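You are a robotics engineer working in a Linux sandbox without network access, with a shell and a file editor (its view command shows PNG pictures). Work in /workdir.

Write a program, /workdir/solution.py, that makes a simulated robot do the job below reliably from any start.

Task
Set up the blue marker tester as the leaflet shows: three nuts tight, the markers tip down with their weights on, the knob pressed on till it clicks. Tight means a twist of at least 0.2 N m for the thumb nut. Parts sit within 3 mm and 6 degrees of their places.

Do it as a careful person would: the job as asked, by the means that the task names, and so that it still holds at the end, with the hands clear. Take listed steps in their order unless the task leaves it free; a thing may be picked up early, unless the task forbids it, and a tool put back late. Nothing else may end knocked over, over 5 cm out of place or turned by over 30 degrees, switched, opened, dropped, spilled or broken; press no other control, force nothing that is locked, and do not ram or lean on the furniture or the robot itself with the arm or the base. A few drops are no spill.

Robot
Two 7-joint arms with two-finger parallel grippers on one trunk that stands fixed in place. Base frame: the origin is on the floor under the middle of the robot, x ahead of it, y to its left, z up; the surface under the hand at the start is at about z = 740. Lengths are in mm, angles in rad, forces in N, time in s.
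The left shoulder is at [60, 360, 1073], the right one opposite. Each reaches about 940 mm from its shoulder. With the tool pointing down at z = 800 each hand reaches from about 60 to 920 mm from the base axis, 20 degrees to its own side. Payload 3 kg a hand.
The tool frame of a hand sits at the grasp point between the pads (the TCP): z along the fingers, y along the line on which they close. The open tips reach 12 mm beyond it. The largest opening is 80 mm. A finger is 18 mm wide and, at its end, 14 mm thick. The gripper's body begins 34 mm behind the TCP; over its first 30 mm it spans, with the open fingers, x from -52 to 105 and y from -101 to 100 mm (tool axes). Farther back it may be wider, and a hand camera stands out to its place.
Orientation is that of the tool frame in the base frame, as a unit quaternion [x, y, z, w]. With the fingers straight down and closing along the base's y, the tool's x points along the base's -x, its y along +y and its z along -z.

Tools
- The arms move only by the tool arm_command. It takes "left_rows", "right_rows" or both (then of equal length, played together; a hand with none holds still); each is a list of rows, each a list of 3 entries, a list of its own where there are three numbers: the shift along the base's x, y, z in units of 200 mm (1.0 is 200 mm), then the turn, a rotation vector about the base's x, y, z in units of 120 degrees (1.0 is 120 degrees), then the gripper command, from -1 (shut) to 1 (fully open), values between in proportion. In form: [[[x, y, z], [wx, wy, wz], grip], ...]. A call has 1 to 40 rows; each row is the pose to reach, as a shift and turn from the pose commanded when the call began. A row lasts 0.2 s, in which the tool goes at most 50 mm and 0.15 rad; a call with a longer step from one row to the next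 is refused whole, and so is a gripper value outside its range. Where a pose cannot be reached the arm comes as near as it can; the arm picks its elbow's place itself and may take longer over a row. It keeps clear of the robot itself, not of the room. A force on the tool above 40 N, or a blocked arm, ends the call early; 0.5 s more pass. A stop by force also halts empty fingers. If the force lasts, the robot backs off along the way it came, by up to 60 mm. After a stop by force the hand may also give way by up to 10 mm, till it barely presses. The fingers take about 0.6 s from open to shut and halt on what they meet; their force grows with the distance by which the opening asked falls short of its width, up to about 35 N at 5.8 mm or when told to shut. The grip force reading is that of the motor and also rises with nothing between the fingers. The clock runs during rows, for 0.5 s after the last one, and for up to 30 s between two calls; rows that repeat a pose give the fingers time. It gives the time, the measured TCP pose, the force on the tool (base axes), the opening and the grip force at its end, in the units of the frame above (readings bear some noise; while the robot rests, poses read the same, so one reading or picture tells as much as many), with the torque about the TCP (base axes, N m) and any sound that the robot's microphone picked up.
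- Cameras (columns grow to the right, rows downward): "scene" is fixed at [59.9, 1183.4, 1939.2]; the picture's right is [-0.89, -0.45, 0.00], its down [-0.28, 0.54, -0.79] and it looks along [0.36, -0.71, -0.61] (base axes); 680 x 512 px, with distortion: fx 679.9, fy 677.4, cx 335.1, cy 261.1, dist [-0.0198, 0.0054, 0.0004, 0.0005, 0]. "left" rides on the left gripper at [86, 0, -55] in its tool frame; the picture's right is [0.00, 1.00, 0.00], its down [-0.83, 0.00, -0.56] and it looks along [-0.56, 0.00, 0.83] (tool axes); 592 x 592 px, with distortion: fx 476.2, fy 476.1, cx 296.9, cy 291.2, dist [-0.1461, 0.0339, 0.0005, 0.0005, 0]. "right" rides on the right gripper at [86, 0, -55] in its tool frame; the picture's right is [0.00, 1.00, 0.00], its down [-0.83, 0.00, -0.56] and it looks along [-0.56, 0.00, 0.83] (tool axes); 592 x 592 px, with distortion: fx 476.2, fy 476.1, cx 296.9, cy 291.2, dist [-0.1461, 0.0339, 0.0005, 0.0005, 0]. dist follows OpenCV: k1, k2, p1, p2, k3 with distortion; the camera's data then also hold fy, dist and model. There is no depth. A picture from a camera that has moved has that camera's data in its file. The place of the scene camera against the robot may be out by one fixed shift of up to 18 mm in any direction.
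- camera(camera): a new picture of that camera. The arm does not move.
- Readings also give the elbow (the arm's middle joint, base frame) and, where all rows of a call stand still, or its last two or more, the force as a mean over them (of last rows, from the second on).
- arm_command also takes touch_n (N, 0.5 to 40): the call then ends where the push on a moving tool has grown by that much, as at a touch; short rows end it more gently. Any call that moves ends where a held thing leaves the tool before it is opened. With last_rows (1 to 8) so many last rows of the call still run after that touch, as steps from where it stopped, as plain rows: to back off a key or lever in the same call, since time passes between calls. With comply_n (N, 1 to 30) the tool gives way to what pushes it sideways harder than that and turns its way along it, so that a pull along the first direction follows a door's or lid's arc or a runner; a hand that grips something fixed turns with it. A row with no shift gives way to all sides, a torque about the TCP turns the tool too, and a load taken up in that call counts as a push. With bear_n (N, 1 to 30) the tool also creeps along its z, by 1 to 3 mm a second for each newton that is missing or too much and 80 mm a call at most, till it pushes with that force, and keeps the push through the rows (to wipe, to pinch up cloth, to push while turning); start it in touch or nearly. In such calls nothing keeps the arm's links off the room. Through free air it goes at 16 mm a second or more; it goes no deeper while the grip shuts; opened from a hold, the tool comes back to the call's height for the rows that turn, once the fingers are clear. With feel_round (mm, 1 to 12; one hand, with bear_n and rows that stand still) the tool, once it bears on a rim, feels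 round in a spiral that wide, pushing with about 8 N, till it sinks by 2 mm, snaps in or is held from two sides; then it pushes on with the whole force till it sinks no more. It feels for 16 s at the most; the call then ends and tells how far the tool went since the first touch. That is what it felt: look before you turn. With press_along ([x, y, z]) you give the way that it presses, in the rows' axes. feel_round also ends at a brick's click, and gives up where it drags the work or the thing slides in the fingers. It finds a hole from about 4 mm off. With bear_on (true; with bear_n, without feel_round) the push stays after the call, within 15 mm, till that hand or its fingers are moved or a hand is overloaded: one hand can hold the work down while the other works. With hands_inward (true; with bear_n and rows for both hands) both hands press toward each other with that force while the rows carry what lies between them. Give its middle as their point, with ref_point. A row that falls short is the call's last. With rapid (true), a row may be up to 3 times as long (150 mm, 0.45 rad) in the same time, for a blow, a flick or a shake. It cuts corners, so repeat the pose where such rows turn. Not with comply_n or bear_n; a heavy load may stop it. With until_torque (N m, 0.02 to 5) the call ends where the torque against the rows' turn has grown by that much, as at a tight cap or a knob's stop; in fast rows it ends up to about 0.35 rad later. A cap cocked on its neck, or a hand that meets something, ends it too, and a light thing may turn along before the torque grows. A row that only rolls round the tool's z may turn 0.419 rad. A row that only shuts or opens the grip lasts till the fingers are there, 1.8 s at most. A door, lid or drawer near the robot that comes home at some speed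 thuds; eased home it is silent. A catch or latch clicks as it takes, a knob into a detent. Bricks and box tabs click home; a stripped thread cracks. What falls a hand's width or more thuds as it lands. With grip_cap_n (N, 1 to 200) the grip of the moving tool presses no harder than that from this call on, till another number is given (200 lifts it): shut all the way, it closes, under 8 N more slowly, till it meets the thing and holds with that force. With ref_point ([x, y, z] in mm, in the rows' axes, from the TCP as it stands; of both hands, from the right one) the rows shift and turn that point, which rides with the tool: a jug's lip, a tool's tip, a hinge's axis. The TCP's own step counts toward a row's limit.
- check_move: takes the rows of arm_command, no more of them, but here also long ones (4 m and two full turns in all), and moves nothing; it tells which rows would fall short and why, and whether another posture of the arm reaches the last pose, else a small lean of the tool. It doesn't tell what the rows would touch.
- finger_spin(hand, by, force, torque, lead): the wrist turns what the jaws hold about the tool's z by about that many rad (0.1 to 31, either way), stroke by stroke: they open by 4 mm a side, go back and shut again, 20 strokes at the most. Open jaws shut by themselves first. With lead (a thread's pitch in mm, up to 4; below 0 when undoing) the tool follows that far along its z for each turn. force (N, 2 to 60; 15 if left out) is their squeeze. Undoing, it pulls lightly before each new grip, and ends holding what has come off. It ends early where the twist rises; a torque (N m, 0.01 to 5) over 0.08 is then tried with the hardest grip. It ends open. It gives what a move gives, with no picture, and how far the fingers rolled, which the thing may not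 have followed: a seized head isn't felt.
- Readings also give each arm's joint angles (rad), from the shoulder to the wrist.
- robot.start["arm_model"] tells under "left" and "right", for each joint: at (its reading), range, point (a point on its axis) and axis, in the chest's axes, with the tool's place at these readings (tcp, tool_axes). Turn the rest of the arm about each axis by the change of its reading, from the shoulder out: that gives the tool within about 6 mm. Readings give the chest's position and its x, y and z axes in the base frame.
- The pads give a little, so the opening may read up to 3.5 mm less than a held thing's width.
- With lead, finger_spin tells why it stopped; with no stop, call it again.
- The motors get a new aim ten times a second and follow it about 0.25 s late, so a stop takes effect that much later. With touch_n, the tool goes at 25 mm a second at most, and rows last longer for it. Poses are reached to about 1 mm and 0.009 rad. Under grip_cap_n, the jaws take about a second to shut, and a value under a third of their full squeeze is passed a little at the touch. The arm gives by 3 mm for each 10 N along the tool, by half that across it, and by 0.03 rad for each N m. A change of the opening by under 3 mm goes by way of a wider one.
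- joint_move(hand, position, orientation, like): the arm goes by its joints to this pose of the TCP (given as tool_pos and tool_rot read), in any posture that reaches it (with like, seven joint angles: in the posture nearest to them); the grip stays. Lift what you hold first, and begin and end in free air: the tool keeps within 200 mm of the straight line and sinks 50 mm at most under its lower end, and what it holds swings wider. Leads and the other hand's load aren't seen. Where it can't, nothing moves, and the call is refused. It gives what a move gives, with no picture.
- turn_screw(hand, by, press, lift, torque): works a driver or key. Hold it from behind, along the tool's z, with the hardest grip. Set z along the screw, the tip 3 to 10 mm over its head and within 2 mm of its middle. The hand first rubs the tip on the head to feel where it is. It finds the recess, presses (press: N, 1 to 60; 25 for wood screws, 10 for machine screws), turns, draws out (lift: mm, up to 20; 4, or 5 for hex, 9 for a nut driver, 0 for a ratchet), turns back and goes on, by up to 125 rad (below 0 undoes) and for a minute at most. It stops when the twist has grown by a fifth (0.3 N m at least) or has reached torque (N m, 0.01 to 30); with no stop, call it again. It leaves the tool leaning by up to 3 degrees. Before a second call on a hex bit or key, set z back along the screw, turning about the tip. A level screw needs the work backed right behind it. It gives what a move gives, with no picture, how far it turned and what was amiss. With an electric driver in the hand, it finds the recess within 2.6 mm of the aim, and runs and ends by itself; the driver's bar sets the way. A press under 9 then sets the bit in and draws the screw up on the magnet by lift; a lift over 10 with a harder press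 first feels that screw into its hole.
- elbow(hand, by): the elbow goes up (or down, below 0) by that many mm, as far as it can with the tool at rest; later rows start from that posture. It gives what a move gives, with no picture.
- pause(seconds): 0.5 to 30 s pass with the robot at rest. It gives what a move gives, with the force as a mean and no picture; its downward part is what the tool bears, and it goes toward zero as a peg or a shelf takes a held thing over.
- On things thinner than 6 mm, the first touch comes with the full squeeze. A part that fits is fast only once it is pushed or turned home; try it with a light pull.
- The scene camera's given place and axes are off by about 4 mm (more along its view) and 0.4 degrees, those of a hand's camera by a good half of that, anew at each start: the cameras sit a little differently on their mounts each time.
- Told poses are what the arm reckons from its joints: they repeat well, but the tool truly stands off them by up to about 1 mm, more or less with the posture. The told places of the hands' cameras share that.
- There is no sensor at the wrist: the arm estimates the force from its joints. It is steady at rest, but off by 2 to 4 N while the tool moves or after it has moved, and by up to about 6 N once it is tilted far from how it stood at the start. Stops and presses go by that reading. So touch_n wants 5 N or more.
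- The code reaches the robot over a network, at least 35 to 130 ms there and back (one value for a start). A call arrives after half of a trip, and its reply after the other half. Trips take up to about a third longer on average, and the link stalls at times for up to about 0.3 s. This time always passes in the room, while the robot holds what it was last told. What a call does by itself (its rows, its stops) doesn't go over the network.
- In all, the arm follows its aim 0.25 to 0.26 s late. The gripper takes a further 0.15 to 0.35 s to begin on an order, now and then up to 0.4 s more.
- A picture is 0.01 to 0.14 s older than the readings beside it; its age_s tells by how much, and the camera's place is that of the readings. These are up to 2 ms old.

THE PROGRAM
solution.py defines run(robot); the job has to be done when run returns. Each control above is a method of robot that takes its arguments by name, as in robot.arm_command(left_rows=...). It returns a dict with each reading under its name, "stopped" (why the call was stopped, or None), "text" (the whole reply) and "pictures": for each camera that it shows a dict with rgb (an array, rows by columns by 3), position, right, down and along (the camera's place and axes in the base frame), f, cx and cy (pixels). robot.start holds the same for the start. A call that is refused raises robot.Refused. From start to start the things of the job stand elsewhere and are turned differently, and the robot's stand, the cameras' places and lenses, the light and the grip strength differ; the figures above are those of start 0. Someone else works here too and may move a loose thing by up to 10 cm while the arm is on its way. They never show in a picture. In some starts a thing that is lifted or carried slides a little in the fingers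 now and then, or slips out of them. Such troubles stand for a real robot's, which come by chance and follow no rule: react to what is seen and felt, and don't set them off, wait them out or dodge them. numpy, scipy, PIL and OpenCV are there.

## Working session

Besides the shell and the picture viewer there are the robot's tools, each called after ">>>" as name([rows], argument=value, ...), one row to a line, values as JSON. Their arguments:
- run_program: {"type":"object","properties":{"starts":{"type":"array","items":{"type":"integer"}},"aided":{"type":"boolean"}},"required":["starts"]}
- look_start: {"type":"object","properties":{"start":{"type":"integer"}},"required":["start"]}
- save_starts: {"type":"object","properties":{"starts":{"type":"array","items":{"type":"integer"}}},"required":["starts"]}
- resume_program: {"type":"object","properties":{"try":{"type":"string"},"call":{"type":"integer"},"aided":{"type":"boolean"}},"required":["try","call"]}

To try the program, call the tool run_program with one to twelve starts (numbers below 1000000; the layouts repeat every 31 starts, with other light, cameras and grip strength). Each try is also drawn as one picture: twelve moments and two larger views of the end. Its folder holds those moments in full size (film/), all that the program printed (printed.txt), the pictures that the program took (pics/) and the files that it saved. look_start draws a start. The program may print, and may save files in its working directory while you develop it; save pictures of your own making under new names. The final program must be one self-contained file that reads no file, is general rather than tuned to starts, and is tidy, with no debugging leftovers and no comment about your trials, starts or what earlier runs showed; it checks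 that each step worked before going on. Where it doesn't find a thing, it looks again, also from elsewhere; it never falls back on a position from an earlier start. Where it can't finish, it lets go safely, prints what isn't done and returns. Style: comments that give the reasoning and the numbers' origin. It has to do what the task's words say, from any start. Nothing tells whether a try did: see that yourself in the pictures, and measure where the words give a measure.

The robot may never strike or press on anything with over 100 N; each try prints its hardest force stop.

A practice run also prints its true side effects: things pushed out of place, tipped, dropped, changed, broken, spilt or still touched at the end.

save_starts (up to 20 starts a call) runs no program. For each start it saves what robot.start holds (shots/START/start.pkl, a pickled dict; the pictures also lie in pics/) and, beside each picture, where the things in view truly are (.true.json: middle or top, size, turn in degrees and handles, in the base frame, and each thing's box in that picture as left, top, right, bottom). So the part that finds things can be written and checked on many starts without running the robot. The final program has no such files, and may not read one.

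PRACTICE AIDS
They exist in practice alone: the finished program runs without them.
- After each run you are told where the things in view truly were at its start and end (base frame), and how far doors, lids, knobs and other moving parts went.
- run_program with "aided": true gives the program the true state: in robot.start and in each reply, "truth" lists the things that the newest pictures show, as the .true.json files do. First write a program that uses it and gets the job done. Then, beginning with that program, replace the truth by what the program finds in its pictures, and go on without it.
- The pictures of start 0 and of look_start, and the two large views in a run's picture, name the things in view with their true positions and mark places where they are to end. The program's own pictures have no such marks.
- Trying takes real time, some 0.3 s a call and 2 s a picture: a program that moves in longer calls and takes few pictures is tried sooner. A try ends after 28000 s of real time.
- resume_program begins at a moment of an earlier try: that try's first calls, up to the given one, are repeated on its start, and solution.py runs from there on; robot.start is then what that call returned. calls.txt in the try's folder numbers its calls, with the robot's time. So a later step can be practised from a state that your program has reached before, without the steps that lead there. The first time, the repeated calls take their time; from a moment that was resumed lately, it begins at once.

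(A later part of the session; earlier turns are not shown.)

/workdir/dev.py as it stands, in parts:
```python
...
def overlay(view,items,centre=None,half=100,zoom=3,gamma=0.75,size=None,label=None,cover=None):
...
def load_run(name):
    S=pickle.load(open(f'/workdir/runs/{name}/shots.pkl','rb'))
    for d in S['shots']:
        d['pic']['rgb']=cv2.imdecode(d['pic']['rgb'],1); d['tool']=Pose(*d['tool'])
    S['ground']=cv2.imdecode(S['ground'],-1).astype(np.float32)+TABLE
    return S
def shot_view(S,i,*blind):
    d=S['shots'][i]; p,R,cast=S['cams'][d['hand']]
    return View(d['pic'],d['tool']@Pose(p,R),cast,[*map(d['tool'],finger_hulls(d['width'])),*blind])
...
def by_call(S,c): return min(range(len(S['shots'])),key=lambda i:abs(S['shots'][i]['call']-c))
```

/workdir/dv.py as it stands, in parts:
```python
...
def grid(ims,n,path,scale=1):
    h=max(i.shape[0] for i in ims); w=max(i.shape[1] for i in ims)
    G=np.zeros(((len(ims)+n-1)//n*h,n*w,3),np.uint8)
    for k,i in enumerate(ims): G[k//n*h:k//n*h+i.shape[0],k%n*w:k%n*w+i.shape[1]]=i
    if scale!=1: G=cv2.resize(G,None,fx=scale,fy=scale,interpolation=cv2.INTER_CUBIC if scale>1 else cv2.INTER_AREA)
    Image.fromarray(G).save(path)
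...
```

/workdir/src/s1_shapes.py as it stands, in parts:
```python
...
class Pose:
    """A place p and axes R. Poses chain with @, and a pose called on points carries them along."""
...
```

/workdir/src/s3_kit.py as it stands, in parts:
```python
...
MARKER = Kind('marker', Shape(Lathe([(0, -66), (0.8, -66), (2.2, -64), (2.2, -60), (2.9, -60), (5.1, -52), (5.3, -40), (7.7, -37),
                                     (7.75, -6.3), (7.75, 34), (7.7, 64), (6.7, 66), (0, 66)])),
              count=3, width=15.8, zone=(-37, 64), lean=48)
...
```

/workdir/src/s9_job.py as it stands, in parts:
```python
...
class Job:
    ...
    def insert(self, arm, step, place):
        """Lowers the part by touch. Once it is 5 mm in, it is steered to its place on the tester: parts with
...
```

>>> run_program(starts=[4,12,21,30,3,1,14,0,25,15,24,9], aided=true)

```text
start 4: the program ran to its end; ended at 1 s after 10 calls; force stops 0; side effects: none; picture: runs/026_start4/film.png
truly, at the start (base frame, mm): thrust ring middle [939.0, 262.0, 745.0], turned 51.0 degrees; test disc middle [679.0, -231.0, 750.0], turned 72.0 degrees; pillar middle [720.0, 266.0, 785.0], turned -90.0 degrees; pillar middle [720.0, 220.0, 785.0], turned -90.0 degrees; bridge bar middle [541.0, 7.0, 745.0], turned -90.0 degrees; guide bush middle [549.0, 182.0, 765.0], turned -121.0 degrees; test marker middle [770.0, 218.0, 820.0], turned -90.0 degrees; load weight middle [606.0, 100.0, 754.0], turned 146.0 degrees; guide bush middle [723.0, 158.0, 765.0], turned 28.0 degrees; test marker middle [770.0, 172.0, 820.0], turned -90.0 degrees; load weight middle [424.0, 49.0, 754.0], turned 10.0 degrees; guide bush middle [404.0, 129.0, 755.0], turned -73.0 degrees; test marker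 middle [768.0, 266.0, 820.0], turned -90.0 degrees; load weight middle [486.0, 51.0, 754.0], turned -48.0 degrees; thumb nut middle [437.0, 242.0, 747.0], turned 89.0 degrees; thumb nut middle [605.0, 47.0, 747.0], turned -34.0 degrees
truly, at the end (base frame, mm): thrust ring middle [939.0, 262.0, 745.0], turned 51.0 degrees; test disc middle [679.0, -231.0, 750.0], turned 72.0 degrees; pillar middle [720.0, 266.0, 785.0], turned -90.0 degrees; pillar middle [720.0, 220.0, 785.0], turned -90.0 degrees; bridge bar middle [541.0, 7.0, 745.0], turned -90.0 degrees; guide bush middle [549.0, 182.0, 765.0], turned -121.0 degrees; test marker middle [770.0, 218.0, 820.0], turned -90.0 degrees; load weight middle [606.0, 100.0, 754.0], turned 146.0 degrees; guide bush middle [723.0, 158.0, 765.0], turned 28.0 degrees; test marker middle [770.0, 172.0, 820.0], turned -90.0 degrees; load weight middle [424.0, 49.0, 754.0], turned 10.0 degrees; guide bush middle [404.0, 129.0, 755.0], turned -73.0 degrees; test marker middle [768.0, 266.0, 820.0], turned -90.0 degrees; load weight middle [486.0, 51.0, 754.0], turned -48.0 degrees; thumb nut middle [437.0, 242.0, 747.0], turned 89.0 degrees; thumb nut middle [605.0, 47.0, 747.0], turned -34.0 degrees
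t0 c1 Looking again: a move was refused: 1.0025 is not a number from -1 to 1.
t0 c2 Looking again: a move was refused: 1.0025 is not a number from -1 to 1.
t0 c3 Looking again: a move was refused: 1.0025 is not a number from -1 to 1.
t0 c4 Looking again: a move was refused: 1.0025 is not a number from -1 to 1.
t0 c5 Looking again: a move was refused: 1.0025 is not a number from -1 to 1.
t0 c6 Looking again: a move was refused: 1.0025 is not a number from -1 to 1.
t0 c10 Not done: the knob, the thrust ring, the disc, the nut on the spindle, the left pillar, the right pillar, the bar, the left nut, the right nut, the left bush, the middle bush, the right bush, the blac

start 12: the program ran to its end; ended at 487 s after 214 calls; force stops 0; side effects: none; picture: runs/026_start12/film.png
truly, at the start (base frame, mm): thrust ring middle [612.0, 44.0, 745.0], turned 76.0 degrees; test disc middle [704.0, -259.0, 750.0], turned 75.0 degrees; pillar middle [770.0, 216.0, 785.0], turned -90.0 degrees; pillar middle [770.0, 170.0, 785.0], turned -90.0 degrees; bridge bar middle [557.0, -79.0, 745.0], turned 36.0 degrees; guide bush middle [825.0, 284.0, 755.0], turned 173.0 degrees; test marker middle [820.0, 168.0, 820.0], turned -90.0 degrees; load weight middle [562.0, 12.0, 754.0], turned 98.0 degrees; guide bush middle [629.0, -111.0, 755.0], turned -151.0 degrees; test marker middle [820.0, 122.0, 820.0], turned -90.0 degrees; load weight middle [519.0, 104.0, 754.0], turned 170.0 degrees; guide bush middle [665.0, 270.0, 753.0], turned 0.0 degrees; test marker middle [818.0, 216.0, 820.0], turned -90.0 degrees; load weight middle [845.0, 75.0, 754.0], turned -41.0 degrees; thumb nut middle [477.0, 204.0, 747.0], turned 71.0 degrees; thumb nut middle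 [702.0, 114.0, 757.0], turned -5.0 degrees
truly, at the end (base frame, mm): thrust ring middle [612.0, 44.0, 745.0], turned 76.0 degrees; test disc middle [704.0, -259.0, 750.0], turned 75.0 degrees; pillar middle [770.0, 216.0, 785.0], turned -90.0 degrees; pillar middle [770.0, 171.0, 785.0], turned -90.0 degrees; bridge bar middle [557.0, -79.0, 745.0], turned 36.0 degrees; guide bush middle [825.0, 284.0, 755.0], turned 173.0 degrees; test marker middle [820.0, 172.0, 820.0], turned -90.0 degrees; test marker middle [756.0, 153.0, 783.0], turned -87.0 degrees; guide bush middle [665.0, 270.0, 753.0], turned 0.0 degrees; test marker middle [818.0, 216.0, 820.0], turned -90.0 degrees; thumb nut middle [702.0, 114.0, 757.0], turned -5.0 degrees; thumb nut middle [621.0, 337.0, 747.0], turned -20.0 degrees; speed knob middle [590.0, -272.0, 749.0], turned -140.0 degrees; marker barrel middle [640.0, -452.0, 790.0], turned -90.0 degrees; ink core middle [640.0, -404.0, 794.0], turned -90.0 degrees; marker barrel middle [690.0, -452.0, 790.0], turned -90.0 degrees
t24 c20 RAKE weight [844.8  75.1 754. ]
t449 c189 Looking again: the place meant for the marker is taken.
t453 c192 Looking again: the place meant for the marker is taken.
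t458 c195 Looking again: the place meant for the marker is taken.
t462 c198 Looking again: the place meant for the marker is taken.
t466 c201 Looking again: the place meant for the marker is taken.
t470 c204 Looking again: the place meant for the marker is taken.
t487 c214 Not done: the knob, the thrust ring, the disc, the nut on the spindle, the left pillar, the right pillar, the bar, the left nut, the right nut, the left bush, the middle bush, the right bush, the blac

start 21: the program ran to its end; ended at 1566 s after 750 calls; force stops 0; side effects: none; picture: runs/026_start21/film.png
truly, at the start (base frame, mm): thrust ring middle [557.0, -161.0, 755.0], turned -152.0 degrees; test disc middle [673.0, -423.0, 750.0], turned 147.0 degrees; pillar middle [720.0, 66.0, 785.0], turned -90.0 degrees; pillar middle [720.0, 20.0, 785.0], turned -90.0 degrees; bridge bar middle [560.0, -190.0, 745.0], turned -90.0 degrees; guide bush middle [731.0, 179.0, 755.0], turned -8.0 degrees; test marker middle [770.0, 19.0, 820.0], turned -90.0 degrees; load weight middle [606.0, -200.0, 754.0], turned -69.0 degrees; guide bush middle [605.0, -107.0, 755.0], turned 136.0 degrees; test marker middle [770.0, -27.0, 820.0], turned -90.0 degrees; load weight middle [575.0, 133.0, 754.0], turned 10.0 degrees; guide bush middle [857.0, 92.0, 755.0], turned 105.0 degrees; test marker middle [768.0, 66.0, 820.0], turned -90.0 degrees; load weight middle [800.0, -212.0, 753.0], turned -45.0 degrees; thumb nut middle [450.0, -296.0, 747.0], turned -107.0 degrees; thumb nut middle [800.0, 136.0, 747.0], turned 168.0 degrees
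truly, at the end (base frame, mm): test disc middle [700.0, -189.0, 800.0], turned 155.0 degrees; pillar middle [742.0, -278.0, 815.0], turned 158.0 degrees; pillar middle [742.0, -102.0, 815.0], turned 142.0 degrees; bridge bar middle [742.0, -190.0, 855.0], turned -90.0 degrees; guide bush middle [742.0, -190.0, 859.0], turned 51.0 degrees; test marker middle [743.0, -149.0, 862.0], turned -97.0 degrees; load weight middle [743.0, -147.0, 928.0], turned -2.0 degrees; guide bush middle [742.0, -150.0, 859.0], turned -165.0 degrees; test marker middle [742.0, -190.0, 862.0], turned -129.0 degrees; load weight middle [740.0, -188.0, 928.0], turned -28.0 degrees; guide bush middle [742.0, -231.0, 859.0], turned -166.0 degrees; test marker middle [742.0, -231.0, 862.0], turned -70.0 degrees; load weight middle [740.0, -232.0, 928.0], turned 100.0 degrees; thumb nut middle [742.0, -102.0, 867.0], turned -109.0 degrees; thumb nut middle [742.0, -278.0, 867.0], turned 97.0 degrees; thumb nut middle [700.0, -190.0, 817.0], turned -150.0 degrees
t108 c48 RAKE weight [ 799.3 -213.   753. ]
t1217 c550 Looking again: the right weight doesn't go home.
t1274 c583 Looking again: the weight slipped out of the right hand.
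t1405 c653 TIP m [-2.3 -3.1  0. ]
t1419 c663 TIP r [-2.5 -1.8  0. ]
t1446 c677 TIP l [-2.4  1.3  0. ]
t1460 c687 TIP m [-2.5  2.2  0. ]
t1474 c697 TIP r [ 0.1 -2.8  0. ]
t1499 c711 TIP m [-2.4  1.4  0. ]
t1524 c725 TIP m [-2.1  1.8  0. ]
t1538 c735 TIP r [-2.7  0.6  0. ]
t1566 c750 All is fitted, but a weight may be over 3 mm off its place.

start 30: the program ran to its end; ended at 210 s after 105 calls; force stops 0; side effects: none; picture: runs/026_start30/film.png
truly, at the start (base frame, mm): thrust ring middle [800.0, -123.0, 749.0], turned -17.0 degrees; test disc middle [718.0, -444.0, 750.0], turned 86.0 degrees; pillar middle [717.0, 71.0, 785.0], turned -92.0 degrees; pillar middle [715.0, 25.0, 785.0], turned -92.0 degrees; bridge bar middle [496.0, -395.0, 745.0], turned -136.0 degrees; guide bush middle [568.0, -232.0, 755.0], turned -141.0 degrees; test marker middle [765.0, 22.0, 820.0], turned -92.0 degrees; load weight middle [741.0, 175.0, 754.0], turned 109.0 degrees; guide bush middle [476.0, -96.0, 755.0], turned 114.0 degrees; test marker middle [764.0, -24.0, 820.0], turned -92.0 degrees; load weight middle [537.0, -69.0, 753.0], turned -6.0 degrees; test marker middle [766.0, 69.0, 820.0], turned -92.0 degrees; load weight middle [662.0, 171.0, 754.0], turned -78.0 degrees; thumb nut middle [442.0, 130.0, 747.0], turned 48.0 degrees; thumb nut middle [538.0, -102.0, 747.0], turned 59.0 degrees; thumb nut middle [516.0, -232.0, 747.0], turned 179.0 degrees
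truly, at the end (base frame, mm): thrust ring middle [800.0, -123.0, 749.0], turned -17.0 degrees; test disc middle [718.0, -444.0, 750.0], turned 86.0 degrees; pillar middle [717.0, 71.0, 785.0], turned -92.0 degrees; pillar middle [715.0, 25.0, 785.0], turned -92.0 degrees; bridge bar middle [496.0, -395.0, 745.0], turned -136.0 degrees; guide bush middle [568.0, -232.0, 755.0], turned -141.0 degrees; test marker middle [765.0, 22.0, 820.0], turned -92.0 degrees; load weight middle [741.0, 175.0, 754.0], turned 109.0 degrees; test marker middle [745.0, -69.0, 748.0], turned -94.0 degrees; load weight middle [537.0, -69.0, 753.0], turned -6.0 degrees; test marker middle [766.0, 69.0, 820.0], turned -92.0 degrees; load weight middle [662.0, 171.0, 754.0], turned -78.0 degrees; thumb nut middle [538.0, -102.0, 747.0], turned 59.0 degrees; thumb nut middle [516.0, -232.0, 747.0], turned 179.0 degrees; speed knob middle [456.0, -264.0, 749.0], turned -7.0 degrees; ink core middle [590.0, -554.0, 794.0], turned -90.0 degrees
t22 c20 RAKE knob [ 770.5 -323.8  749. ]
t125 c54 RAKE ring [ 800.8 -122.1  751.1]
t170 c81 Looking again: the ring is not where it was.
t175 c84 Looking again: the place meant for the marker is taken.
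t179 c87 Looking again: the place meant for the marker is taken.
t183 c90 Looking again: the place meant for the marker is taken.
t188 c93 Looking again: the place meant for the marker is taken.
t192 c96 Looking again: the place meant for the marker is taken.
t210 c105 Not done: the knob, the thrust ring, the disc, the nut on the spindle, the left pillar, the right pillar, the bar, the left nut, the right nut, the left bush, the middle bush, the right bush, the blac

start 3: the program ran to its end; ended at 1285 s after 566 calls; force stops 0; side effects: none; picture: runs/026_start3/film.png
truly, at the start (base frame, mm): thrust ring middle [848.0, 254.0, 745.0], turned -127.0 degrees; test disc middle [689.0, -320.0, 750.0], turned -29.0 degrees; pillar middle [725.0, 163.0, 785.0], turned -89.0 degrees; pillar middle [726.0, 117.0, 785.0], turned -89.0 degrees; bridge bar middle [567.0, -105.0, 745.0], turned -88.0 degrees; guide bush middle [754.0, 257.0, 755.0], turned 50.0 degrees; test marker middle [776.0, 117.0, 820.0], turned -89.0 degrees; load weight middle [644.0, 290.0, 754.0], turned -103.0 degrees; guide bush middle [513.0, -123.0, 753.0], turned 98.0 degrees; test marker middle [777.0, 71.0, 820.0], turned -89.0 degrees; load weight middle [429.0, 24.0, 754.0], turned 102.0 degrees; guide bush middle [634.0, 220.0, 753.0], turned -5.0 degrees; test marker middle [773.0, 164.0, 820.0], turned -89.0 degrees; load weight middle [584.0, 175.0, 764.0], turned 61.0 degrees; thumb nut middle [437.0, 98.0, 747.0], turned 2.0 degrees; thumb nut middle [591.0, -19.0, 752.0], turned 137.0 degrees
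truly, at the end (base frame, mm): test disc middle [700.0, -90.0, 800.0], turned 2.0 degrees; pillar middle [742.0, -177.0, 815.0], turned 173.0 degrees; pillar middle [742.0, -2.0, 815.0], turned -22.0 degrees; bridge bar middle [742.0, -90.0, 855.0], turned -90.0 degrees; guide bush middle [742.0, -50.0, 859.0], turned -78.0 degrees; test marker middle [742.0, -49.0, 862.0], turned -45.0 degrees; load weight middle [741.0, -129.0, 928.0], turned 146.0 degrees; guide bush middle [742.0, -90.0, 859.0], turned -110.0 degrees; test marker middle [742.0, -89.0, 862.0], turned -74.0 degrees; load weight middle [741.0, -90.0, 928.0], turned 72.0 degrees; guide bush middle [742.0, -130.0, 859.0], turned -65.0 degrees; test marker middle [741.0, -129.0, 862.0], turned -38.0 degrees; load weight middle [741.0, -48.0, 928.0], turned 91.0 degrees; thumb nut middle [742.0, -2.0, 867.0], turned -41.0 degrees; thumb nut middle [700.0, -90.0, 817.0], turned 146.0 degrees; thumb nut middle [742.0, -178.0, 867.0], turned -68.0 degrees
t745 c290 Looking again: the bush is not where it was.
t1183 c507 TIP l [ 2.4 -2.5  0. ]
t1199 c517 TIP m [-1.5 -3.9  0. ]
t1216 c527 TIP r [ 2.6 -4.5  0. ]
t1241 c541 TIP m [-0.8 -3.7  0. ]
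t1256 c551 TIP r [ 2.4 -2.9  0. ]
t1285 c566 The tester is set up.

start 1: the program ran to its end; ended at 1119 s after 518 calls; force stops 0; side effects: none; picture: runs/026_start1/film.png
truly, at the start (base frame, mm): thrust ring middle [403.0, -67.0, 745.0], turned 109.0 degrees; test disc middle [728.0, -357.0, 750.0], turned -2.0 degrees; pillar middle [720.0, 116.0, 785.0], turned -90.0 degrees; pillar middle [720.0, 70.0, 785.0], turned -90.0 degrees; bridge bar middle [526.0, -189.0, 745.0], turned -86.0 degrees; guide bush middle [526.0, -6.0, 755.0], turned -177.0 degrees; test marker middle [770.0, 68.0, 820.0], turned -90.0 degrees; load weight middle [514.0, -167.0, 764.0], turned -104.0 degrees; guide bush middle [606.0, -117.0, 755.0], turned 162.0 degrees; test marker middle [770.0, 22.0, 820.0], turned -90.0 degrees; load weight middle [426.0, 176.0, 754.0], turned 48.0 degrees; guide bush middle [439.0, -250.0, 755.0], turned 178.0 degrees; test marker middle [768.0, 116.0, 820.0], turned -90.0 degrees; load weight middle [752.0, 197.0, 754.0], turned -96.0 degrees; thumb nut middle [492.0, 80.0, 747.0], turned -96.0 degrees; thumb nut middle [706.0, 8.0, 757.0], turned 129.0 degrees
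truly, at the end (base frame, mm): test disc middle [700.0, -140.0, 800.0], turned 13.0 degrees; pillar middle [742.0, -228.0, 815.0], turned 159.0 degrees; pillar middle [742.0, -52.0, 815.0], turned -68.0 degrees; bridge bar middle [742.0, -140.0, 855.0], turned -90.0 degrees; guide bush middle [742.0, -179.0, 859.0], turned 87.0 degrees; test marker middle [742.0, -99.0, 862.0], turned -75.0 degrees; load weight middle [742.0, -98.0, 928.0], turned -97.0 degrees; guide bush middle [742.0, -99.0, 859.0], turned -130.0 degrees; test marker middle [741.0, -140.0, 862.0], turned -90.0 degrees; guide bush middle [742.0, -140.0, 859.0], turned -180.0 degrees; test marker middle [743.0, -179.0, 862.0], turned -66.0 degrees; load weight middle [739.0, -140.0, 928.0], turned -88.0 degrees; thumb nut middle [742.0, -52.0, 867.0], turned -143.0 degrees; thumb nut middle [742.0, -228.0, 867.0], turned -2.0 degrees; thumb nut middle [700.0, -140.0, 817.0], turned 168.0 degrees; speed knob middle [642.0, -222.0, 789.0], turned -142.0 degrees
t956 c426 Looking again: the left weight doesn't sit right.
t1059 c483 TIP l [ 3.4 -1.7  0. ]
t1074 c493 TIP m [-2.3  2.1  0. ]
t1089 c503 TIP r [ 2.7 -0.9  0. ]
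t1118 c518 The tester is set up.

start 14: the program ran to its end; ended at 182 s after 77 calls; force stops 0; side effects: none; picture: runs/026_start14/film.png
truly, at the start (base frame, mm): thrust ring middle [559.0, -66.0, 745.0], turned 13.0 degrees; test disc middle [701.0, -414.0, 750.0], turned -97.0 degrees; pillar middle [720.0, 66.0, 785.0], turned -90.0 degrees; pillar middle [720.0, 20.0, 785.0], turned -90.0 degrees; bridge bar middle [568.0, -204.0, 745.0], turned -88.0 degrees; guide bush middle [874.0, 50.0, 755.0], turned -175.0 degrees; test marker middle [770.0, 18.0, 820.0], turned -90.0 degrees; load weight middle [491.0, 12.0, 754.0], turned 147.0 degrees; guide bush middle [509.0, -237.0, 755.0], turned 135.0 degrees; test marker middle [770.0, -28.0, 820.0], turned -90.0 degrees; load weight middle [601.0, -163.0, 753.0], turned -96.0 degrees; guide bush middle [620.0, 152.0, 755.0], turned 28.0 degrees; test marker middle [768.0, 66.0, 820.0], turned -90.0 degrees; load weight middle [876.0, 121.0, 754.0], turned -3.0 degrees; thumb nut middle [507.0, -124.0, 747.0], turned 164.0 degrees; thumb nut middle [513.0, -323.0, 747.0], turned 135.0 degrees
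truly, at the end (base frame, mm): thrust ring middle [559.0, -66.0, 745.0], turned 13.0 degrees; test disc middle [701.0, -414.0, 750.0], turned -97.0 degrees; pillar middle [720.0, 66.0, 785.0], turned -90.0 degrees; pillar middle [720.0, 20.0, 785.0], turned -90.0 degrees; bridge bar middle [432.0, 56.0, 745.0], turned -135.0 degrees; guide bush middle [873.0, 50.0, 755.0], turned -174.0 degrees; test marker middle [768.0, 21.0, 820.0], turned -90.0 degrees; load weight middle [491.0, 12.0, 754.0], turned 147.0 degrees; guide bush middle [509.0, -237.0, 755.0], turned 135.0 degrees; test marker middle [770.0, -28.0, 820.0], turned -90.0 degrees; load weight middle [601.0, -163.0, 753.0], turned -96.0 degrees; guide bush middle [620.0, 152.0, 755.0], turned 28.0 degrees; test marker middle [742.0, 43.0, 758.0], turned -3.0 degrees; load weight middle [876.0, 121.0, 754.0], turned -3.0 degrees; thumb nut middle [507.0, -124.0, 747.0], turned 164.0 degrees; thumb nut middle [513.0, -323.0, 747.0], turned 135.0 degrees
t85 c34 RAKE bush [874.6  51.1 755. ]
t139 c52 Looking again: the bush is not where it was.
t147 c55 Looking again: the place meant for the marker is taken.
t152 c58 Looking again: the place meant for the marker is taken.
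t156 c61 Looking again: the place meant for the marker is taken.
t160 c64 Looking again: the place meant for the marker is taken.
t164 c67 Looking again: the place meant for the marker is taken.
t182 c77 Not done: the knob, the thrust ring, the disc, the nut on the spindle, the left pillar, the right pillar, the bar, the left nut, the right nut, the left bush, the middle bush, the right bush, the blac

start 0: the program ran to its end; ended at 1242 s after 552 calls; force stops 0; side effects: none; picture: runs/026_start0/film.png
truly, at the start (base frame, mm): thrust ring middle [668.0, 43.0, 752.0], turned -63.0 degrees; test disc middle [808.0, -327.0, 750.0], turned -86.0 degrees; pillar middle [770.0, 166.0, 785.0], turned -90.0 degrees; pillar middle [770.0, 120.0, 785.0], turned -90.0 degrees; bridge bar middle [535.0, -362.0, 745.0], turned 176.0 degrees; guide bush middle [555.0, -91.0, 755.0], turned 113.0 degrees; test marker middle [820.0, 118.0, 820.0], turned -90.0 degrees; load weight middle [877.0, 276.0, 754.0], turned 167.0 degrees; guide bush middle [815.0, 253.0, 755.0], turned 31.0 degrees; test marker middle [820.0, 72.0, 820.0], turned -90.0 degrees; load weight middle [604.0, 79.0, 764.0], turned -172.0 degrees; guide bush middle [553.0, 95.0, 755.0], turned 77.0 degrees; test marker middle [818.0, 166.0, 820.0], turned -90.0 degrees; load weight middle [509.0, -23.0, 754.0], turned -52.0 degrees; thumb nut middle [595.0, 21.0, 747.0], turned -7.0 degrees; thumb nut middle [611.0, -179.0, 747.0], turned 131.0 degrees
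truly, at the end (base frame, mm): test disc middle [750.0, -90.0, 800.0], turned -56.0 degrees; pillar middle [792.0, -178.0, 815.0], turned -15.0 degrees; pillar middle [792.0, -2.0, 815.0], turned 173.0 degrees; bridge bar middle [792.0, -90.0, 855.0], turned -90.0 degrees; guide bush middle [792.0, -50.0, 859.0], turned 98.0 degrees; test marker middle [792.0, -49.0, 862.0], turned -31.0 degrees; load weight middle [794.0, -129.0, 928.0], turned 69.0 degrees; guide bush middle [793.0, -130.0, 859.0], turned -13.0 degrees; test marker middle [791.0, -91.0, 862.0], turned -75.0 degrees; load weight middle [792.0, -49.0, 928.0], turned -142.0 degrees; guide bush middle [792.0, -91.0, 859.0], turned 21.0 degrees; test marker middle [794.0, -130.0, 862.0], turned -37.0 degrees; load weight middle [791.0, -92.0, 928.0], turned -75.0 degrees; thumb nut middle [792.0, -2.0, 867.0], turned -82.0 degrees; thumb nut middle [750.0, -90.0, 817.0], turned 117.0 degrees; thumb nut middle [792.0, -178.0, 867.0], turned -77.0 degrees
t1092 c465 TIP l [ 1.5 -2.7 -0. ]
t1109 c475 TIP m [ 3.5  0.3 -0. ]
t1134 c489 TIP l [-1.  -2.5 -0. ]
t1149 c499 TIP r [-2.1  1.7 -0. ]
t1174 c513 TIP l [ 3.   0.1 -0. ]
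t1188 c523 TIP r [-2.8 -1.3 -0. ]
t1212 c537 TIP l [-0.9 -2.7 -0. ]
t1242 c552 The tester is set up.

start 25: the program ran to its end; ended at 325 s after 154 calls; force stops 0; side effects: none; picture: runs/026_start25/film.png
truly, at the start (base frame, mm): thrust ring middle [786.0, 78.0, 745.0], turned -100.0 degrees; test disc middle [757.0, -466.0, 750.0], turned 69.0 degrees; pillar middle [770.0, 16.0, 785.0], turned -90.0 degrees; pillar middle [770.0, -30.0, 785.0], turned -90.0 degrees; bridge bar middle [606.0, -252.0, 745.0], turned -98.0 degrees; guide bush middle [627.0, -230.0, 765.0], turned 152.0 degrees; test marker middle [820.0, -31.0, 820.0], turned -90.0 degrees; load weight middle [500.0, -168.0, 754.0], turned -168.0 degrees; guide bush middle [646.0, -319.0, 755.0], turned 123.0 degrees; test marker middle [820.0, -77.0, 820.0], turned -90.0 degrees; load weight middle [774.0, 136.0, 754.0], turned 107.0 degrees; guide bush middle [650.0, -164.0, 759.0], turned 64.0 degrees; test marker middle [818.0, 16.0, 820.0], turned -90.0 degrees; load weight middle [863.0, -303.0, 753.0], turned -86.0 degrees; thumb nut middle [636.0, 92.0, 747.0], turned 94.0 degrees; thumb nut middle [897.0, 79.0, 747.0], turned -90.0 degrees
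truly, at the end (base frame, mm): thrust ring middle [786.0, 78.0, 745.0], turned -100.0 degrees; test disc middle [757.0, -466.0, 750.0], turned 69.0 degrees; pillar middle [770.0, 16.0, 785.0], turned -90.0 degrees; pillar middle [769.0, -30.0, 785.0], turned -90.0 degrees; bridge bar middle [481.0, -8.0, 745.0], turned -135.0 degrees; guide bush middle [488.0, -241.0, 755.0], turned 174.0 degrees; test marker middle [820.0, -31.0, 820.0], turned -90.0 degrees; load weight middle [500.0, -168.0, 754.0], turned -168.0 degrees; guide bush middle [646.0, -319.0, 755.0], turned 123.0 degrees; test marker middle [793.0, -40.0, 815.0], turned -142.0 degrees; load weight middle [774.0, 136.0, 754.0], turned 107.0 degrees; guide bush middle [536.0, -105.0, 755.0], turned 138.0 degrees; test marker middle [819.0, 16.0, 820.0], turned -90.0 degrees; load weight middle [867.0, -304.0, 753.0], turned -117.0 degrees; thumb nut middle [636.0, 92.0, 747.0], turned 94.0 degrees; thumb nut middle [489.0, 104.0, 747.0], turned -32.0 degrees
t134 c62 RAKE nut [897.3  79.7 747.5]
t208 c98 RAKE weight [ 863.9 -303.1  752.4]
t279 c129 Looking again: the weight is not where it was.
t287 c132 Looking again: the place meant for the marker is taken.
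t292 c135 Looking again: the place meant for the marker is taken.
t297 c138 Looking again: the place meant for the marker is taken.
t301 c141 Looking again: the place meant for the marker is taken.
t306 c144 Looking again: the place meant for the marker is taken.
t325 c154 Not done: the knob, the thrust ring, the disc, the nut on the spindle, the left pillar, the right pillar, the bar, the left nut, the right nut, the left bush, the middle bush, the right bush, the blac

start 15: the program ran to its end; ended at 1428 s after 644 calls; force stops 0; side effects: none; picture: runs/026_start15/film.png
truly, at the start (base frame, mm): thrust ring middle [800.0, 71.0, 748.0], turned -168.0 degrees; test disc middle [494.0, -210.0, 750.0], turned 22.0 degrees; pillar middle [733.0, 256.0, 785.0], turned -92.0 degrees; pillar middle [731.0, 210.0, 785.0], turned -92.0 degrees; bridge bar middle [501.0, -68.0, 745.0], turned 176.0 degrees; guide bush middle [591.0, 355.0, 755.0], turned -141.0 degrees; test marker middle [781.0, 207.0, 820.0], turned -92.0 degrees; load weight middle [514.0, 130.0, 754.0], turned -28.0 degrees; guide bush middle [603.0, -81.0, 765.0], turned -88.0 degrees; test marker middle [780.0, 161.0, 820.0], turned -92.0 degrees; load weight middle [457.0, 160.0, 754.0], turned -89.0 degrees; guide bush middle [707.0, 163.0, 765.0], turned -161.0 degrees; test marker middle [781.0, 255.0, 820.0], turned -92.0 degrees; load weight middle [651.0, 342.0, 754.0], turned -98.0 degrees; thumb nut middle [501.0, 272.0, 747.0], turned -137.0 degrees; thumb nut middle [542.0, 2.0, 747.0], turned 154.0 degrees
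truly, at the end (base frame, mm): test disc middle [700.0, 10.0, 800.0], turned 43.0 degrees; pillar middle [742.0, -77.0, 815.0], turned -135.0 degrees; pillar middle [742.0, 99.0, 815.0], turned 172.0 degrees; bridge bar middle [742.0, 10.0, 855.0], turned -90.0 degrees; guide bush middle [742.0, -30.0, 859.0], turned -172.0 degrees; test marker middle [741.0, 50.0, 862.0], turned -60.0 degrees; load weight middle [739.0, 49.0, 928.0], turned 9.0 degrees; guide bush middle [742.0, 11.0, 859.0], turned 6.0 degrees; test marker middle [742.0, 11.0, 862.0], turned -71.0 degrees; load weight middle [742.0, 12.0, 928.0], turned -104.0 degrees; guide bush middle [742.0, 50.0, 859.0], turned 170.0 degrees; test marker middle [742.0, -31.0, 862.0], turned -142.0 degrees; load weight middle [742.0, -32.0, 928.0], turned -135.0 degrees; thumb nut middle [742.0, -78.0, 867.0], turned 172.0 degrees; thumb nut middle [700.0, 10.0, 817.0], turned 99.0 degrees; thumb nut middle [742.0, 98.0, 867.0], turned 154.0 degrees
t104 c42 Looking again: the bar slipped out of the right hand.
t129 c63 RAKE ring [800.3  70.  748.6]
t271 c119 Looking again: the ring slipped out of the right hand.
t298 c140 RAKE ring [601.1 -12.5 753.7]
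t1303 c579 TIP l [-2.1 -2.8  0. ]
t1321 c589 TIP m [ 2.4 -2.6  0. ]
t1345 c603 TIP l [-0.4 -3.1  0. ]
t1372 c617 TIP m [ 0.  -2.9  0. ]
t1392 c628 TIP r [-1.1  2.5  0. ]
t1428 c644 The tester is set up.

start 24: the program ran to its end; ended at 1762 s after 894 calls; force stops 0; side effects: none; picture: runs/026_start24/film.png
truly, at the start (base frame, mm): thrust ring middle [803.0, 223.0, 745.0], turned 116.0 degrees; test disc middle [611.0, -312.0, 750.0], turned 92.0 degrees; pillar middle [720.0, 166.0, 785.0], turned -90.0 degrees; pillar middle [720.0, 120.0, 785.0], turned -90.0 degrees; bridge bar middle [560.0, -90.0, 745.0], turned -90.0 degrees; guide bush middle [508.0, 88.0, 755.0], turned -108.0 degrees; test marker middle [770.0, 119.0, 820.0], turned -90.0 degrees; load weight middle [659.0, 301.0, 754.0], turned 11.0 degrees; guide bush middle [426.0, 13.0, 755.0], turned -97.0 degrees; test marker middle [770.0, 73.0, 820.0], turned -90.0 degrees; load weight middle [606.0, -95.0, 754.0], turned -174.0 degrees; guide bush middle [532.0, 238.0, 755.0], turned 11.0 degrees; test marker middle [768.0, 166.0, 820.0], turned -90.0 degrees; load weight middle [510.0, 161.0, 753.0], turned -84.0 degrees; thumb nut middle [615.0, 246.0, 747.0], turned 135.0 degrees; thumb nut middle [455.0, 120.0, 747.0], turned -135.0 degrees
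truly, at the end (base frame, mm): test disc middle [700.0, -89.0, 800.0], turned 111.0 degrees; pillar middle [742.0, -177.0, 815.0], turned 172.0 degrees; pillar middle [742.0, -2.0, 815.0], turned -158.0 degrees; bridge bar middle [743.0, -90.0, 855.0], turned -90.0 degrees; guide bush middle [742.0, -50.0, 859.0], turned -103.0 degrees; test marker middle [741.0, -50.0, 862.0], turned -46.0 degrees; load weight middle [742.0, -93.0, 928.0], turned -116.0 degrees; guide bush middle [742.0, -90.0, 859.0], turned -115.0 degrees; test marker middle [743.0, -91.0, 862.0], turned -75.0 degrees; load weight middle [740.0, -50.0, 928.0], turned -114.0 degrees; guide bush middle [742.0, -130.0, 859.0], turned -38.0 degrees; test marker middle [742.0, -131.0, 862.0], turned -45.0 degrees; load weight middle [742.0, -133.0, 928.0], turned 146.0 degrees; thumb nut middle [742.0, -178.0, 867.0], turned 115.0 degrees; thumb nut middle [742.0, -2.0, 867.0], turned -157.0 degrees; thumb nut middle [700.0, -90.0, 817.0], turned -144.0 degrees
t118 c57 Looking again: the ring slipped out of the left hand.
t391 c165 Looking again: the pillar slipped out of the left hand.
t449 c192 Looking again: the fingers met something at the pillar.
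t1148 c515 TIP r [ 1.1 -3.5 -0. ]
t1172 c529 TIP m [ 0.7 -2.7 -0. ]
t1197 c543 TIP m [-1.3 -2.7 -0. ]
t1211 c553 TIP r [-0.4 -3.9 -0. ]
t1235 c567 Looking again: the right weight is not on its marker.
t1274 c591 TIP m [ 1.8 -2.1 -0. ]
t1288 c601 TIP r [ 0.8 -3.  -0. ]
t1312 c615 TIP m [-1.4 -2.5 -0. ]
t1326 c625 TIP r [ 0.4 -3.5 -0. ]
t1350 c639 Looking again: the right weight is not on its marker.
t1388 c663 TIP m [-1.6 -2.8 -0. ]
t1402 c673 TIP r [ 0.7 -3.5 -0. ]
t1425 c687 Looking again: the right weight is not on its marker.
t1463 c711 TIP r [ 0.7 -3.3 -0. ]
t1488 c725 TIP m [ 1.  -2.5 -0. ]
t1503 c735 TIP r [-0.1 -2.8  0. ]
t1528 c749 TIP m [-1.5 -2.9 -0. ]
t1542 c759 TIP r [-0.5 -3.8 -0. ]
t1567 c773 Looking again: the right weight is not on its marker.
t1605 c797 TIP m [ 0.4 -3.2 -0. ]
t1620 c807 TIP r [ 1.  -2.9 -0. ]
t1643 c821 TIP m [-1.5 -2.9 -0. ]
t1658 c831 TIP r [-0.1 -3.1 -0. ]
t1682 c845 TIP m [ 0.6 -3.  -0. ]
t1697 c855 TIP r [ 0.3 -2.9 -0. ]
t1720 c869 TIP m [-1.7 -2.6 -0. ]
t1735 c879 TIP r [ 0.5 -3.2 -0. ]
t1762 c894 All is fitted, but a weight may be over 3 mm off its place.

start 9: the program ran to its end; ended at 1196 s after 546 calls; force stops 0; side effects: none; picture: runs/026_start9/film.png
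truly, at the start (base frame, mm): thrust ring middle [564.0, -71.0, 755.0], turned 37.0 degrees; test disc middle [724.0, -336.0, 750.0], turned -180.0 degrees; pillar middle [720.0, 166.0, 785.0], turned -90.0 degrees; pillar middle [720.0, 120.0, 785.0], turned -90.0 degrees; bridge bar middle [560.0, -90.0, 745.0], turned -90.0 degrees; guide bush middle [492.0, 49.0, 755.0], turned -28.0 degrees; test marker middle [770.0, 119.0, 820.0], turned -90.0 degrees; load weight middle [758.0, 251.0, 754.0], turned -170.0 degrees; guide bush middle [536.0, -286.0, 753.0], turned 142.0 degrees; test marker middle [770.0, 73.0, 820.0], turned -90.0 degrees; load weight middle [858.0, 173.0, 754.0], turned 76.0 degrees; guide bush middle [444.0, -106.0, 755.0], turned 95.0 degrees; test marker middle [768.0, 166.0, 820.0], turned -90.0 degrees; load weight middle [603.0, 6.0, 754.0], turned -114.0 degrees; thumb nut middle [450.0, -16.0, 747.0], turned 42.0 degrees; thumb nut middle [443.0, 147.0, 747.0], turned 47.0 degrees
truly, at the end (base frame, mm): test disc middle [700.0, -89.0, 800.0], turned -142.0 degrees; pillar middle [742.0, -177.0, 815.0], turned -180.0 degrees; bridge bar middle [742.0, -90.0, 855.0], turned -90.0 degrees; guide bush middle [743.0, -50.0, 859.0], turned -50.0 degrees; test marker middle [743.0, -50.0, 862.0], turned -38.0 degrees; load weight middle [758.0, 251.0, 754.0], turned -170.0 degrees; guide bush middle [742.0, -130.0, 859.0], turned 88.0 degrees; test marker middle [742.0, -90.0, 862.0], turned -74.0 degrees; load weight middle [950.0, 144.0, 754.0], turned 78.0 degrees; guide bush middle [742.0, -90.0, 859.0], turned 87.0 degrees; test marker middle [742.0, -129.0, 862.0], turned -37.0 degrees; load weight middle [743.0, -52.0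, 928.0], turned -40.0 degrees; thumb nut middle [742.0, -2.0, 867.0], turned 19.0 degrees; thumb nut middle [700.0, -90.0, 817.0], turned 108.0 degrees; speed knob middle [642.0, -172.0, 789.0], turned -7.0 degrees; ink core middle [590.0, -454.0, 794.0], turned -90.0 degrees
t154 c73 Looking again: the ring slipped out of the left hand.
t1000 c443 Looking again: the weight is not where it was.
t1027 c464 Looking again: no way to get at the weight.
t1069 c484 Looking again: no way to get at the weight.
t1106 c504 Looking again: no way to get at the weight.
t1144 c524 Looking again: no way to get at the weight.
t1179 c544 Looking again: no way to get at the weight.
t1196 c546 Not done: the middle weight, the right weight.
```

```bash
cd /workdir && grep -n "" runs/026_start14/log.txt | sed -n '/RAKE/,$p' | cut -d: -f2- | cut -c1-210 | head -70
```

```text
[  84.9 c34] PRINT RAKE bush [874.6  51.1 755. ]
[  84.9 c34] TAKE redmarker [768.8  66.6 820. ] T1.3 left price 7.7 pitch 37 at [ 0.  0. 59.] open 30 pick [767.5  66.4 879. ] lean 38 yaw 248 place [767.5  66.4 879. ] lean 38 yaw 248
      . 101.0 c35 r n15  p[399.5, -480.0, 1059.9] F[-0.5, 1.3, -0.3] T[-0.12, -0.27, 0.04] w46.9 g0 e1375  
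      . 106.7 c36 l n25  p[770.5, 72.9, 914.1] F[-0.2, 0.1, 0.5] T[0.09, -0.08, -0.16] w30.3 g0 e1180  
[ 106.7 c37] picture: #14 (0.0s)
[ 106.7 c37] refit: marker [769.3  66.3 820. ] T1.8 score 0.69 (0.0s)
[ 106.7 c37] examine: marker was [768.8  66.6 820. ] T1.3 seen [769.3  66.3 820. ] T1.8 err [1.3 0.3 0. ] trueT1 (0.1s)
      . 108.9 c38 l n7  p[766.8, 66.1, 907.0] F[0.6, -0.5, -0.1] T[0.02, 0.15, -0.01] w30.3 g0 e1176  
      . 110.0 c39 l n2  p[766.8, 66.2, 907.0] F[0.8, -0.4, 0.3] T[0.02, 0.12, -0.01] w30.3 g0 e1176  
      . 112.2 c40 l n8 {'touch_n': 8} p[767.9, 65.2, 879.2] F[0.1, 0.3, 0.4] T[0.08, 0.12, -0.16] w30.3 g0 e1163  
      . 113.4 c41 l n1  p[767.9, 65.3, 879.2] F[0.3, 0.6, 0.5] T[0.07, 0.12, -0.18] w14.6 g32 e1163  
      . 114.9 c42 l n4  p[767.6, 65.7, 897.3] F[1.1, 0.7, -0.1] T[0.12, 0.11, -0.11] w14.6 g32 e1171  
[ 114.9 c42] plan: [874.1  50.9 868.7] T143.0 -> [832.8 122.4 868.7] T143.0 part to [834.6 120.3] (0.0s)
      . 119.8 c43 l n21  p[820.0, 118.6, 886.2] F[0.2, 0.5, 0.5] T[0.16, 0.06, -0.08] w14.6 g32 e1213  
[ 119.8 c43]    before: held [-35.2  -0.   47.6] [820.5 119.  827. ] T0.2
[ 119.8 c44] picture: #15 (0.0s)
[ 119.8 c44] look_past_load: held [-45.4  -0.   45.6] load [811.5 116.6 822.5] T12.9 err [-8.5 -2.4 -4.5] trueT1 (0.1s)
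[ 119.8 c44] examine: bush was [874.6  51.1 755. ] T0.0 seen [874.4  50.2 755. ] T0.0 err [ 0.4  0.2 -0. ] trueT0 (0.3s)
[ 119.8 c44] plan: [868.9  48.5 873.6] T130.0 -> [827.6 119.9 873.6] T130.0 part to [834.4 119.4] (0.0s)
      . 124.3 c45 l n9  p[868.2, 48.4, 911.6] F[0.4, 0.4, 0.7] T[0.01, -0.09, 0.21] w14.6 g32 e1160  
      . 126.7 c46 l n9 {'touch_n': 8} p[868.9, 48.4, 873.4] F[0.7, 1.0, 0.8] T[0.22, -0.03, 0.11] w14.6 g32 e1137  
      . 131.0 c47 l n18 {'touch_n': 8} p[828.3, 119.9, 873.2] F[-0.2, 0.6, 0.2] T[0.13, -0.03, 0.06] w14.6 g32 e1209  
      . 133.6 c48 l n10 {'touch_n': 16} p[828.9, 118.5, 911.9] F[0.3, 0.1, -0.3] T[0.31, 0.07, 0.15] w14.6 g32 e1229  
      . 135.9 c49 l n8  p[756.9, 98.5, 945.5] F[-1.4, 0.5, 0.9] T[0.05, -0.04, -0.09] w14.6 g32 e1289  
[ 135.9 c49]    before: held [-45.4  -0.   45.6] [762.6 100.3 881.4] T0.2
[ 135.9 c50] picture: #16 (0.0s)
[ 135.9 c50] look_past_load: held [-45.5  -0.   45.5] load [762.4 100.2 881.4] T0.1 err [-7.6 -1.8 -6.6] trueT13 (0.1s)
      . 139.3 c51 l n12  p[710.1, -15.2, 899.8] F[0.3, 1.1, 0.3] T[0.08, 0.1, 0.08] w14.6 g32 e1257  
[ 139.3 c51]    before: held [-45.5  -0.   45.5] [715.6 -13.5 835.7] T0.1
[ 139.3 c52] picture: #17 (0.0s)
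[ 139.3 c52] look_past_load: held [-45.5  -0.   45.5] load [715.6 -13.5 835.7] T0.1 err [-7.4 -2.5 -6.3] trueT13 (0.1s)
[ 139.3 c52] examine: bush was [834.4 119.4 755. ] T0.0 seen None (0.8s)
[ 139.3 c52] PRINT Looking again: the bush is not where it was.
[ 139.3 c52]    before: held [-45.5  -0.   45.5] [715.6 -13.5 835.7] T0.1
[ 139.3 c53] picture: #18 (0.0s)
[ 139.3 c53] look_past_load: held [-45.4  -0.   45.3] load [715.6 -13.5 835.9] T0.1 err [-7.4 -2.5 -6.1] trueT13 (0.1s)
      . 145.4 c54 l n23  p[764.6, 61.2, 933.6] F[0.6, 0.8, 0.4] T[-0.1, 0.1, 0.04] w14.6 g32 e1163  
      . 147.2 c55 l n13 {'touch_n': 8} p[765.1, 60.0, 919.6] F[-0.4, -0.1, 0.5] T[0.12, 0.01, -0.11] w14.6 g32 e1155 stopped in row 6 (left hand): the force on the tool changed by as much as was asked; the comm
[ 147.2 c55] PRINT Looking again: the place meant for the marker is taken.
[ 147.2 c55]    before: held [-45.4  -0.   45.3] [768.8  66.  855.9] T1.5
[ 147.2 c56] picture: #19 (0.0s)
[ 147.2 c56] look_past_load: held [-45.2  -0.   45.5] load [768.9  66.2 855.9] T1.6 err [-2.1 -7.8 -6.1] trueT14 (0.1s)
      . 149.7 c57 l n8  p[764.4, 60.5, 933.5] F[1.4, -0.8, 1.6] T[0.04, 0.19, 0.09] w14.6 g32 e1163  
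      . 151.5 c58 l n13 {'touch_n': 8} p[765.9, 60.4, 919.5] F[0.3, 0.9, 1.1] T[0.1, 0.1, -0.27] w14.6 g32 e1151 stopped in row 6 (left hand): the force on the tool changed by as much as was asked; the commande
[ 151.5 c58] PRINT Looking again: the place meant for the marker is taken.
[ 151.5 c58]    before: held [-45.2  -0.   45.5] [769.7  66.9 855.8] T1.8
[ 151.5 c59] picture: #20 (0.0s)
[ 151.5 c59] look_past_load: held [-45.2  -0.   45.5] load [769.8  66.9 855.8] T1.8 err [-2.2 -8.1 -6.2] trueT15 (0.1s)
      . 154.0 c60 l n8  p[764.9, 60.2, 933.2] F[-0.1, 0.3, 0.3] T[0.08, -0.05, -0.12] w14.6 g32 e1163  
      . 155.8 c61 l n13 {'touch_n': 8} p[765.0, 60.2, 919.8] F[1.2, 1.0, 0.9] T[0.12, 0.0, -0.03] w14.6 g32 e1156 stopped in row 6 (left hand): the force on the tool changed by as much as was asked; the command
[ 155.8 c61] PRINT Looking again: the place meant for the marker is taken.
[ 155.8 c61]    before: held [-45.2  -0.   45.5] [768.7  66.2 856. ] T1.5
[ 155.8 c62] picture: #21 (0.0s)
[ 155.8 c62] look_past_load: held [-45.2  -0.   45.5] load [768.7  66.2 856. ] T1.6 err [-2.3 -7.8 -6. ] trueT14 (0.1s)
      . 158.3 c63 l n8  p[764.6, 60.5, 932.9] F[0.7, 0.7, 0.8] T[0.15, 0.06, 0.05] w14.6 g32 e1163  
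      . 159.9 c64 l n13 {'touch_n': 8} p[765.4, 60.4, 919.5] F[0.4, 0.0, 1.6] T[0.08, 0.07, 0.04] w14.6 g32 e1153 stopped in row 5 (left hand): the force on the tool changed by as much as was asked; the command
[ 159.9 c64] PRINT Looking again: the place meant for the marker is taken.
[ 159.9 c64]    before: held [-45.2  -0.   45.5] [769.4  66.7 855.8] T1.9
[ 159.9 c65] picture: #22 (0.0s)
[ 159.9 c65] look_past_load: held [-45.2  -0.   45.5] load [769.4  66.7 855.8] T1.9 err [-2.6 -7.3 -6.2] trueT15 (0.1s)
      . 162.4 c66 l n8  p[765.0, 60.1, 933.2] F[1.4, 0.7, 1.2] T[0.01, 0.07, 0.02] w14.6 g32 e1162  
      . 164.2 c67 l n13 {'touch_n': 8} p[765.0, 60.1, 919.5] F[1.5, 0.1, 1.4] T[0.15, -0.14, -0.04] w14.6 g32 e1157 stopped in row 6 (left hand): the force on the tool changed by as much as was asked; the comma
[ 164.2 c67] PRINT Looking again: the place meant for the marker is taken.
[ 164.2 c67]    before: held [-45.2  -0.   45.5] [769.   66.1 855.8] T1.8
[ 164.2 c68] picture: #23 (0.0s)
[ 164.2 c68] look_past_load: held [-45.1  -0.   45.6] load [769.1  66.2 855.8] T1.9 err [-2.9 -7.8 -6.2] trueT15 (0.1s)
      . 166.7 c69 l n8  p[765.5, 60.5, 933.3] F[0.6, 0.3, 0.3] T[0.15, -0.09, -0.15] w14.6 g32 e1160  
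      . 168.5 c70 l n13 {'touch_n': 8} p[764.9, 59.3, 919.3] F[1.2, 1.0, 1.5] T[0.0, 0.05, 0.08] w14.6 g32 e1153 stopped in row 6 (left hand): the force on the tool changed by as much as was asked; the commande
[ 168.5 c70]    before: held [-45.1  -0.   45.6] [768.6  65.7 855.6] T1.7
[ 168.5 c71] picture: #24 (0.0s)
```

```bash
cd /workdir && export OMP_NUM_THREADS=1 && cat > /tmp/v1.py <<'EOF'
import sys; sys.path.insert(0,'/workdir')
from dev import *
ims=[]
for run,i,j in (('026_start14',15,16),('026_start12',15,16),('026_start30',by_call(load_run('026_start30'),64),None)):
    S=load_run(run); d=S['shots'][i]; v=shot_view(S,i); h=Pose(*d['held'][1:]); 
    h2=Pose(*S['shots'][i+1]['held'][1:])
    ims.append(overlay(v,[],size=560,label=run))
    ims.append(overlay(v,[(MARKER.shape,d['tool']@h),(MARKER.shape,d['tool']@h2)],centre=(d['tool']@h).p,half=120,size=560))
grid([ims[i] for i in (0,2,4,1,3,5)],3,'v/a.png')
EOF
python /tmp/v1.py
```

```text
(no output)
```

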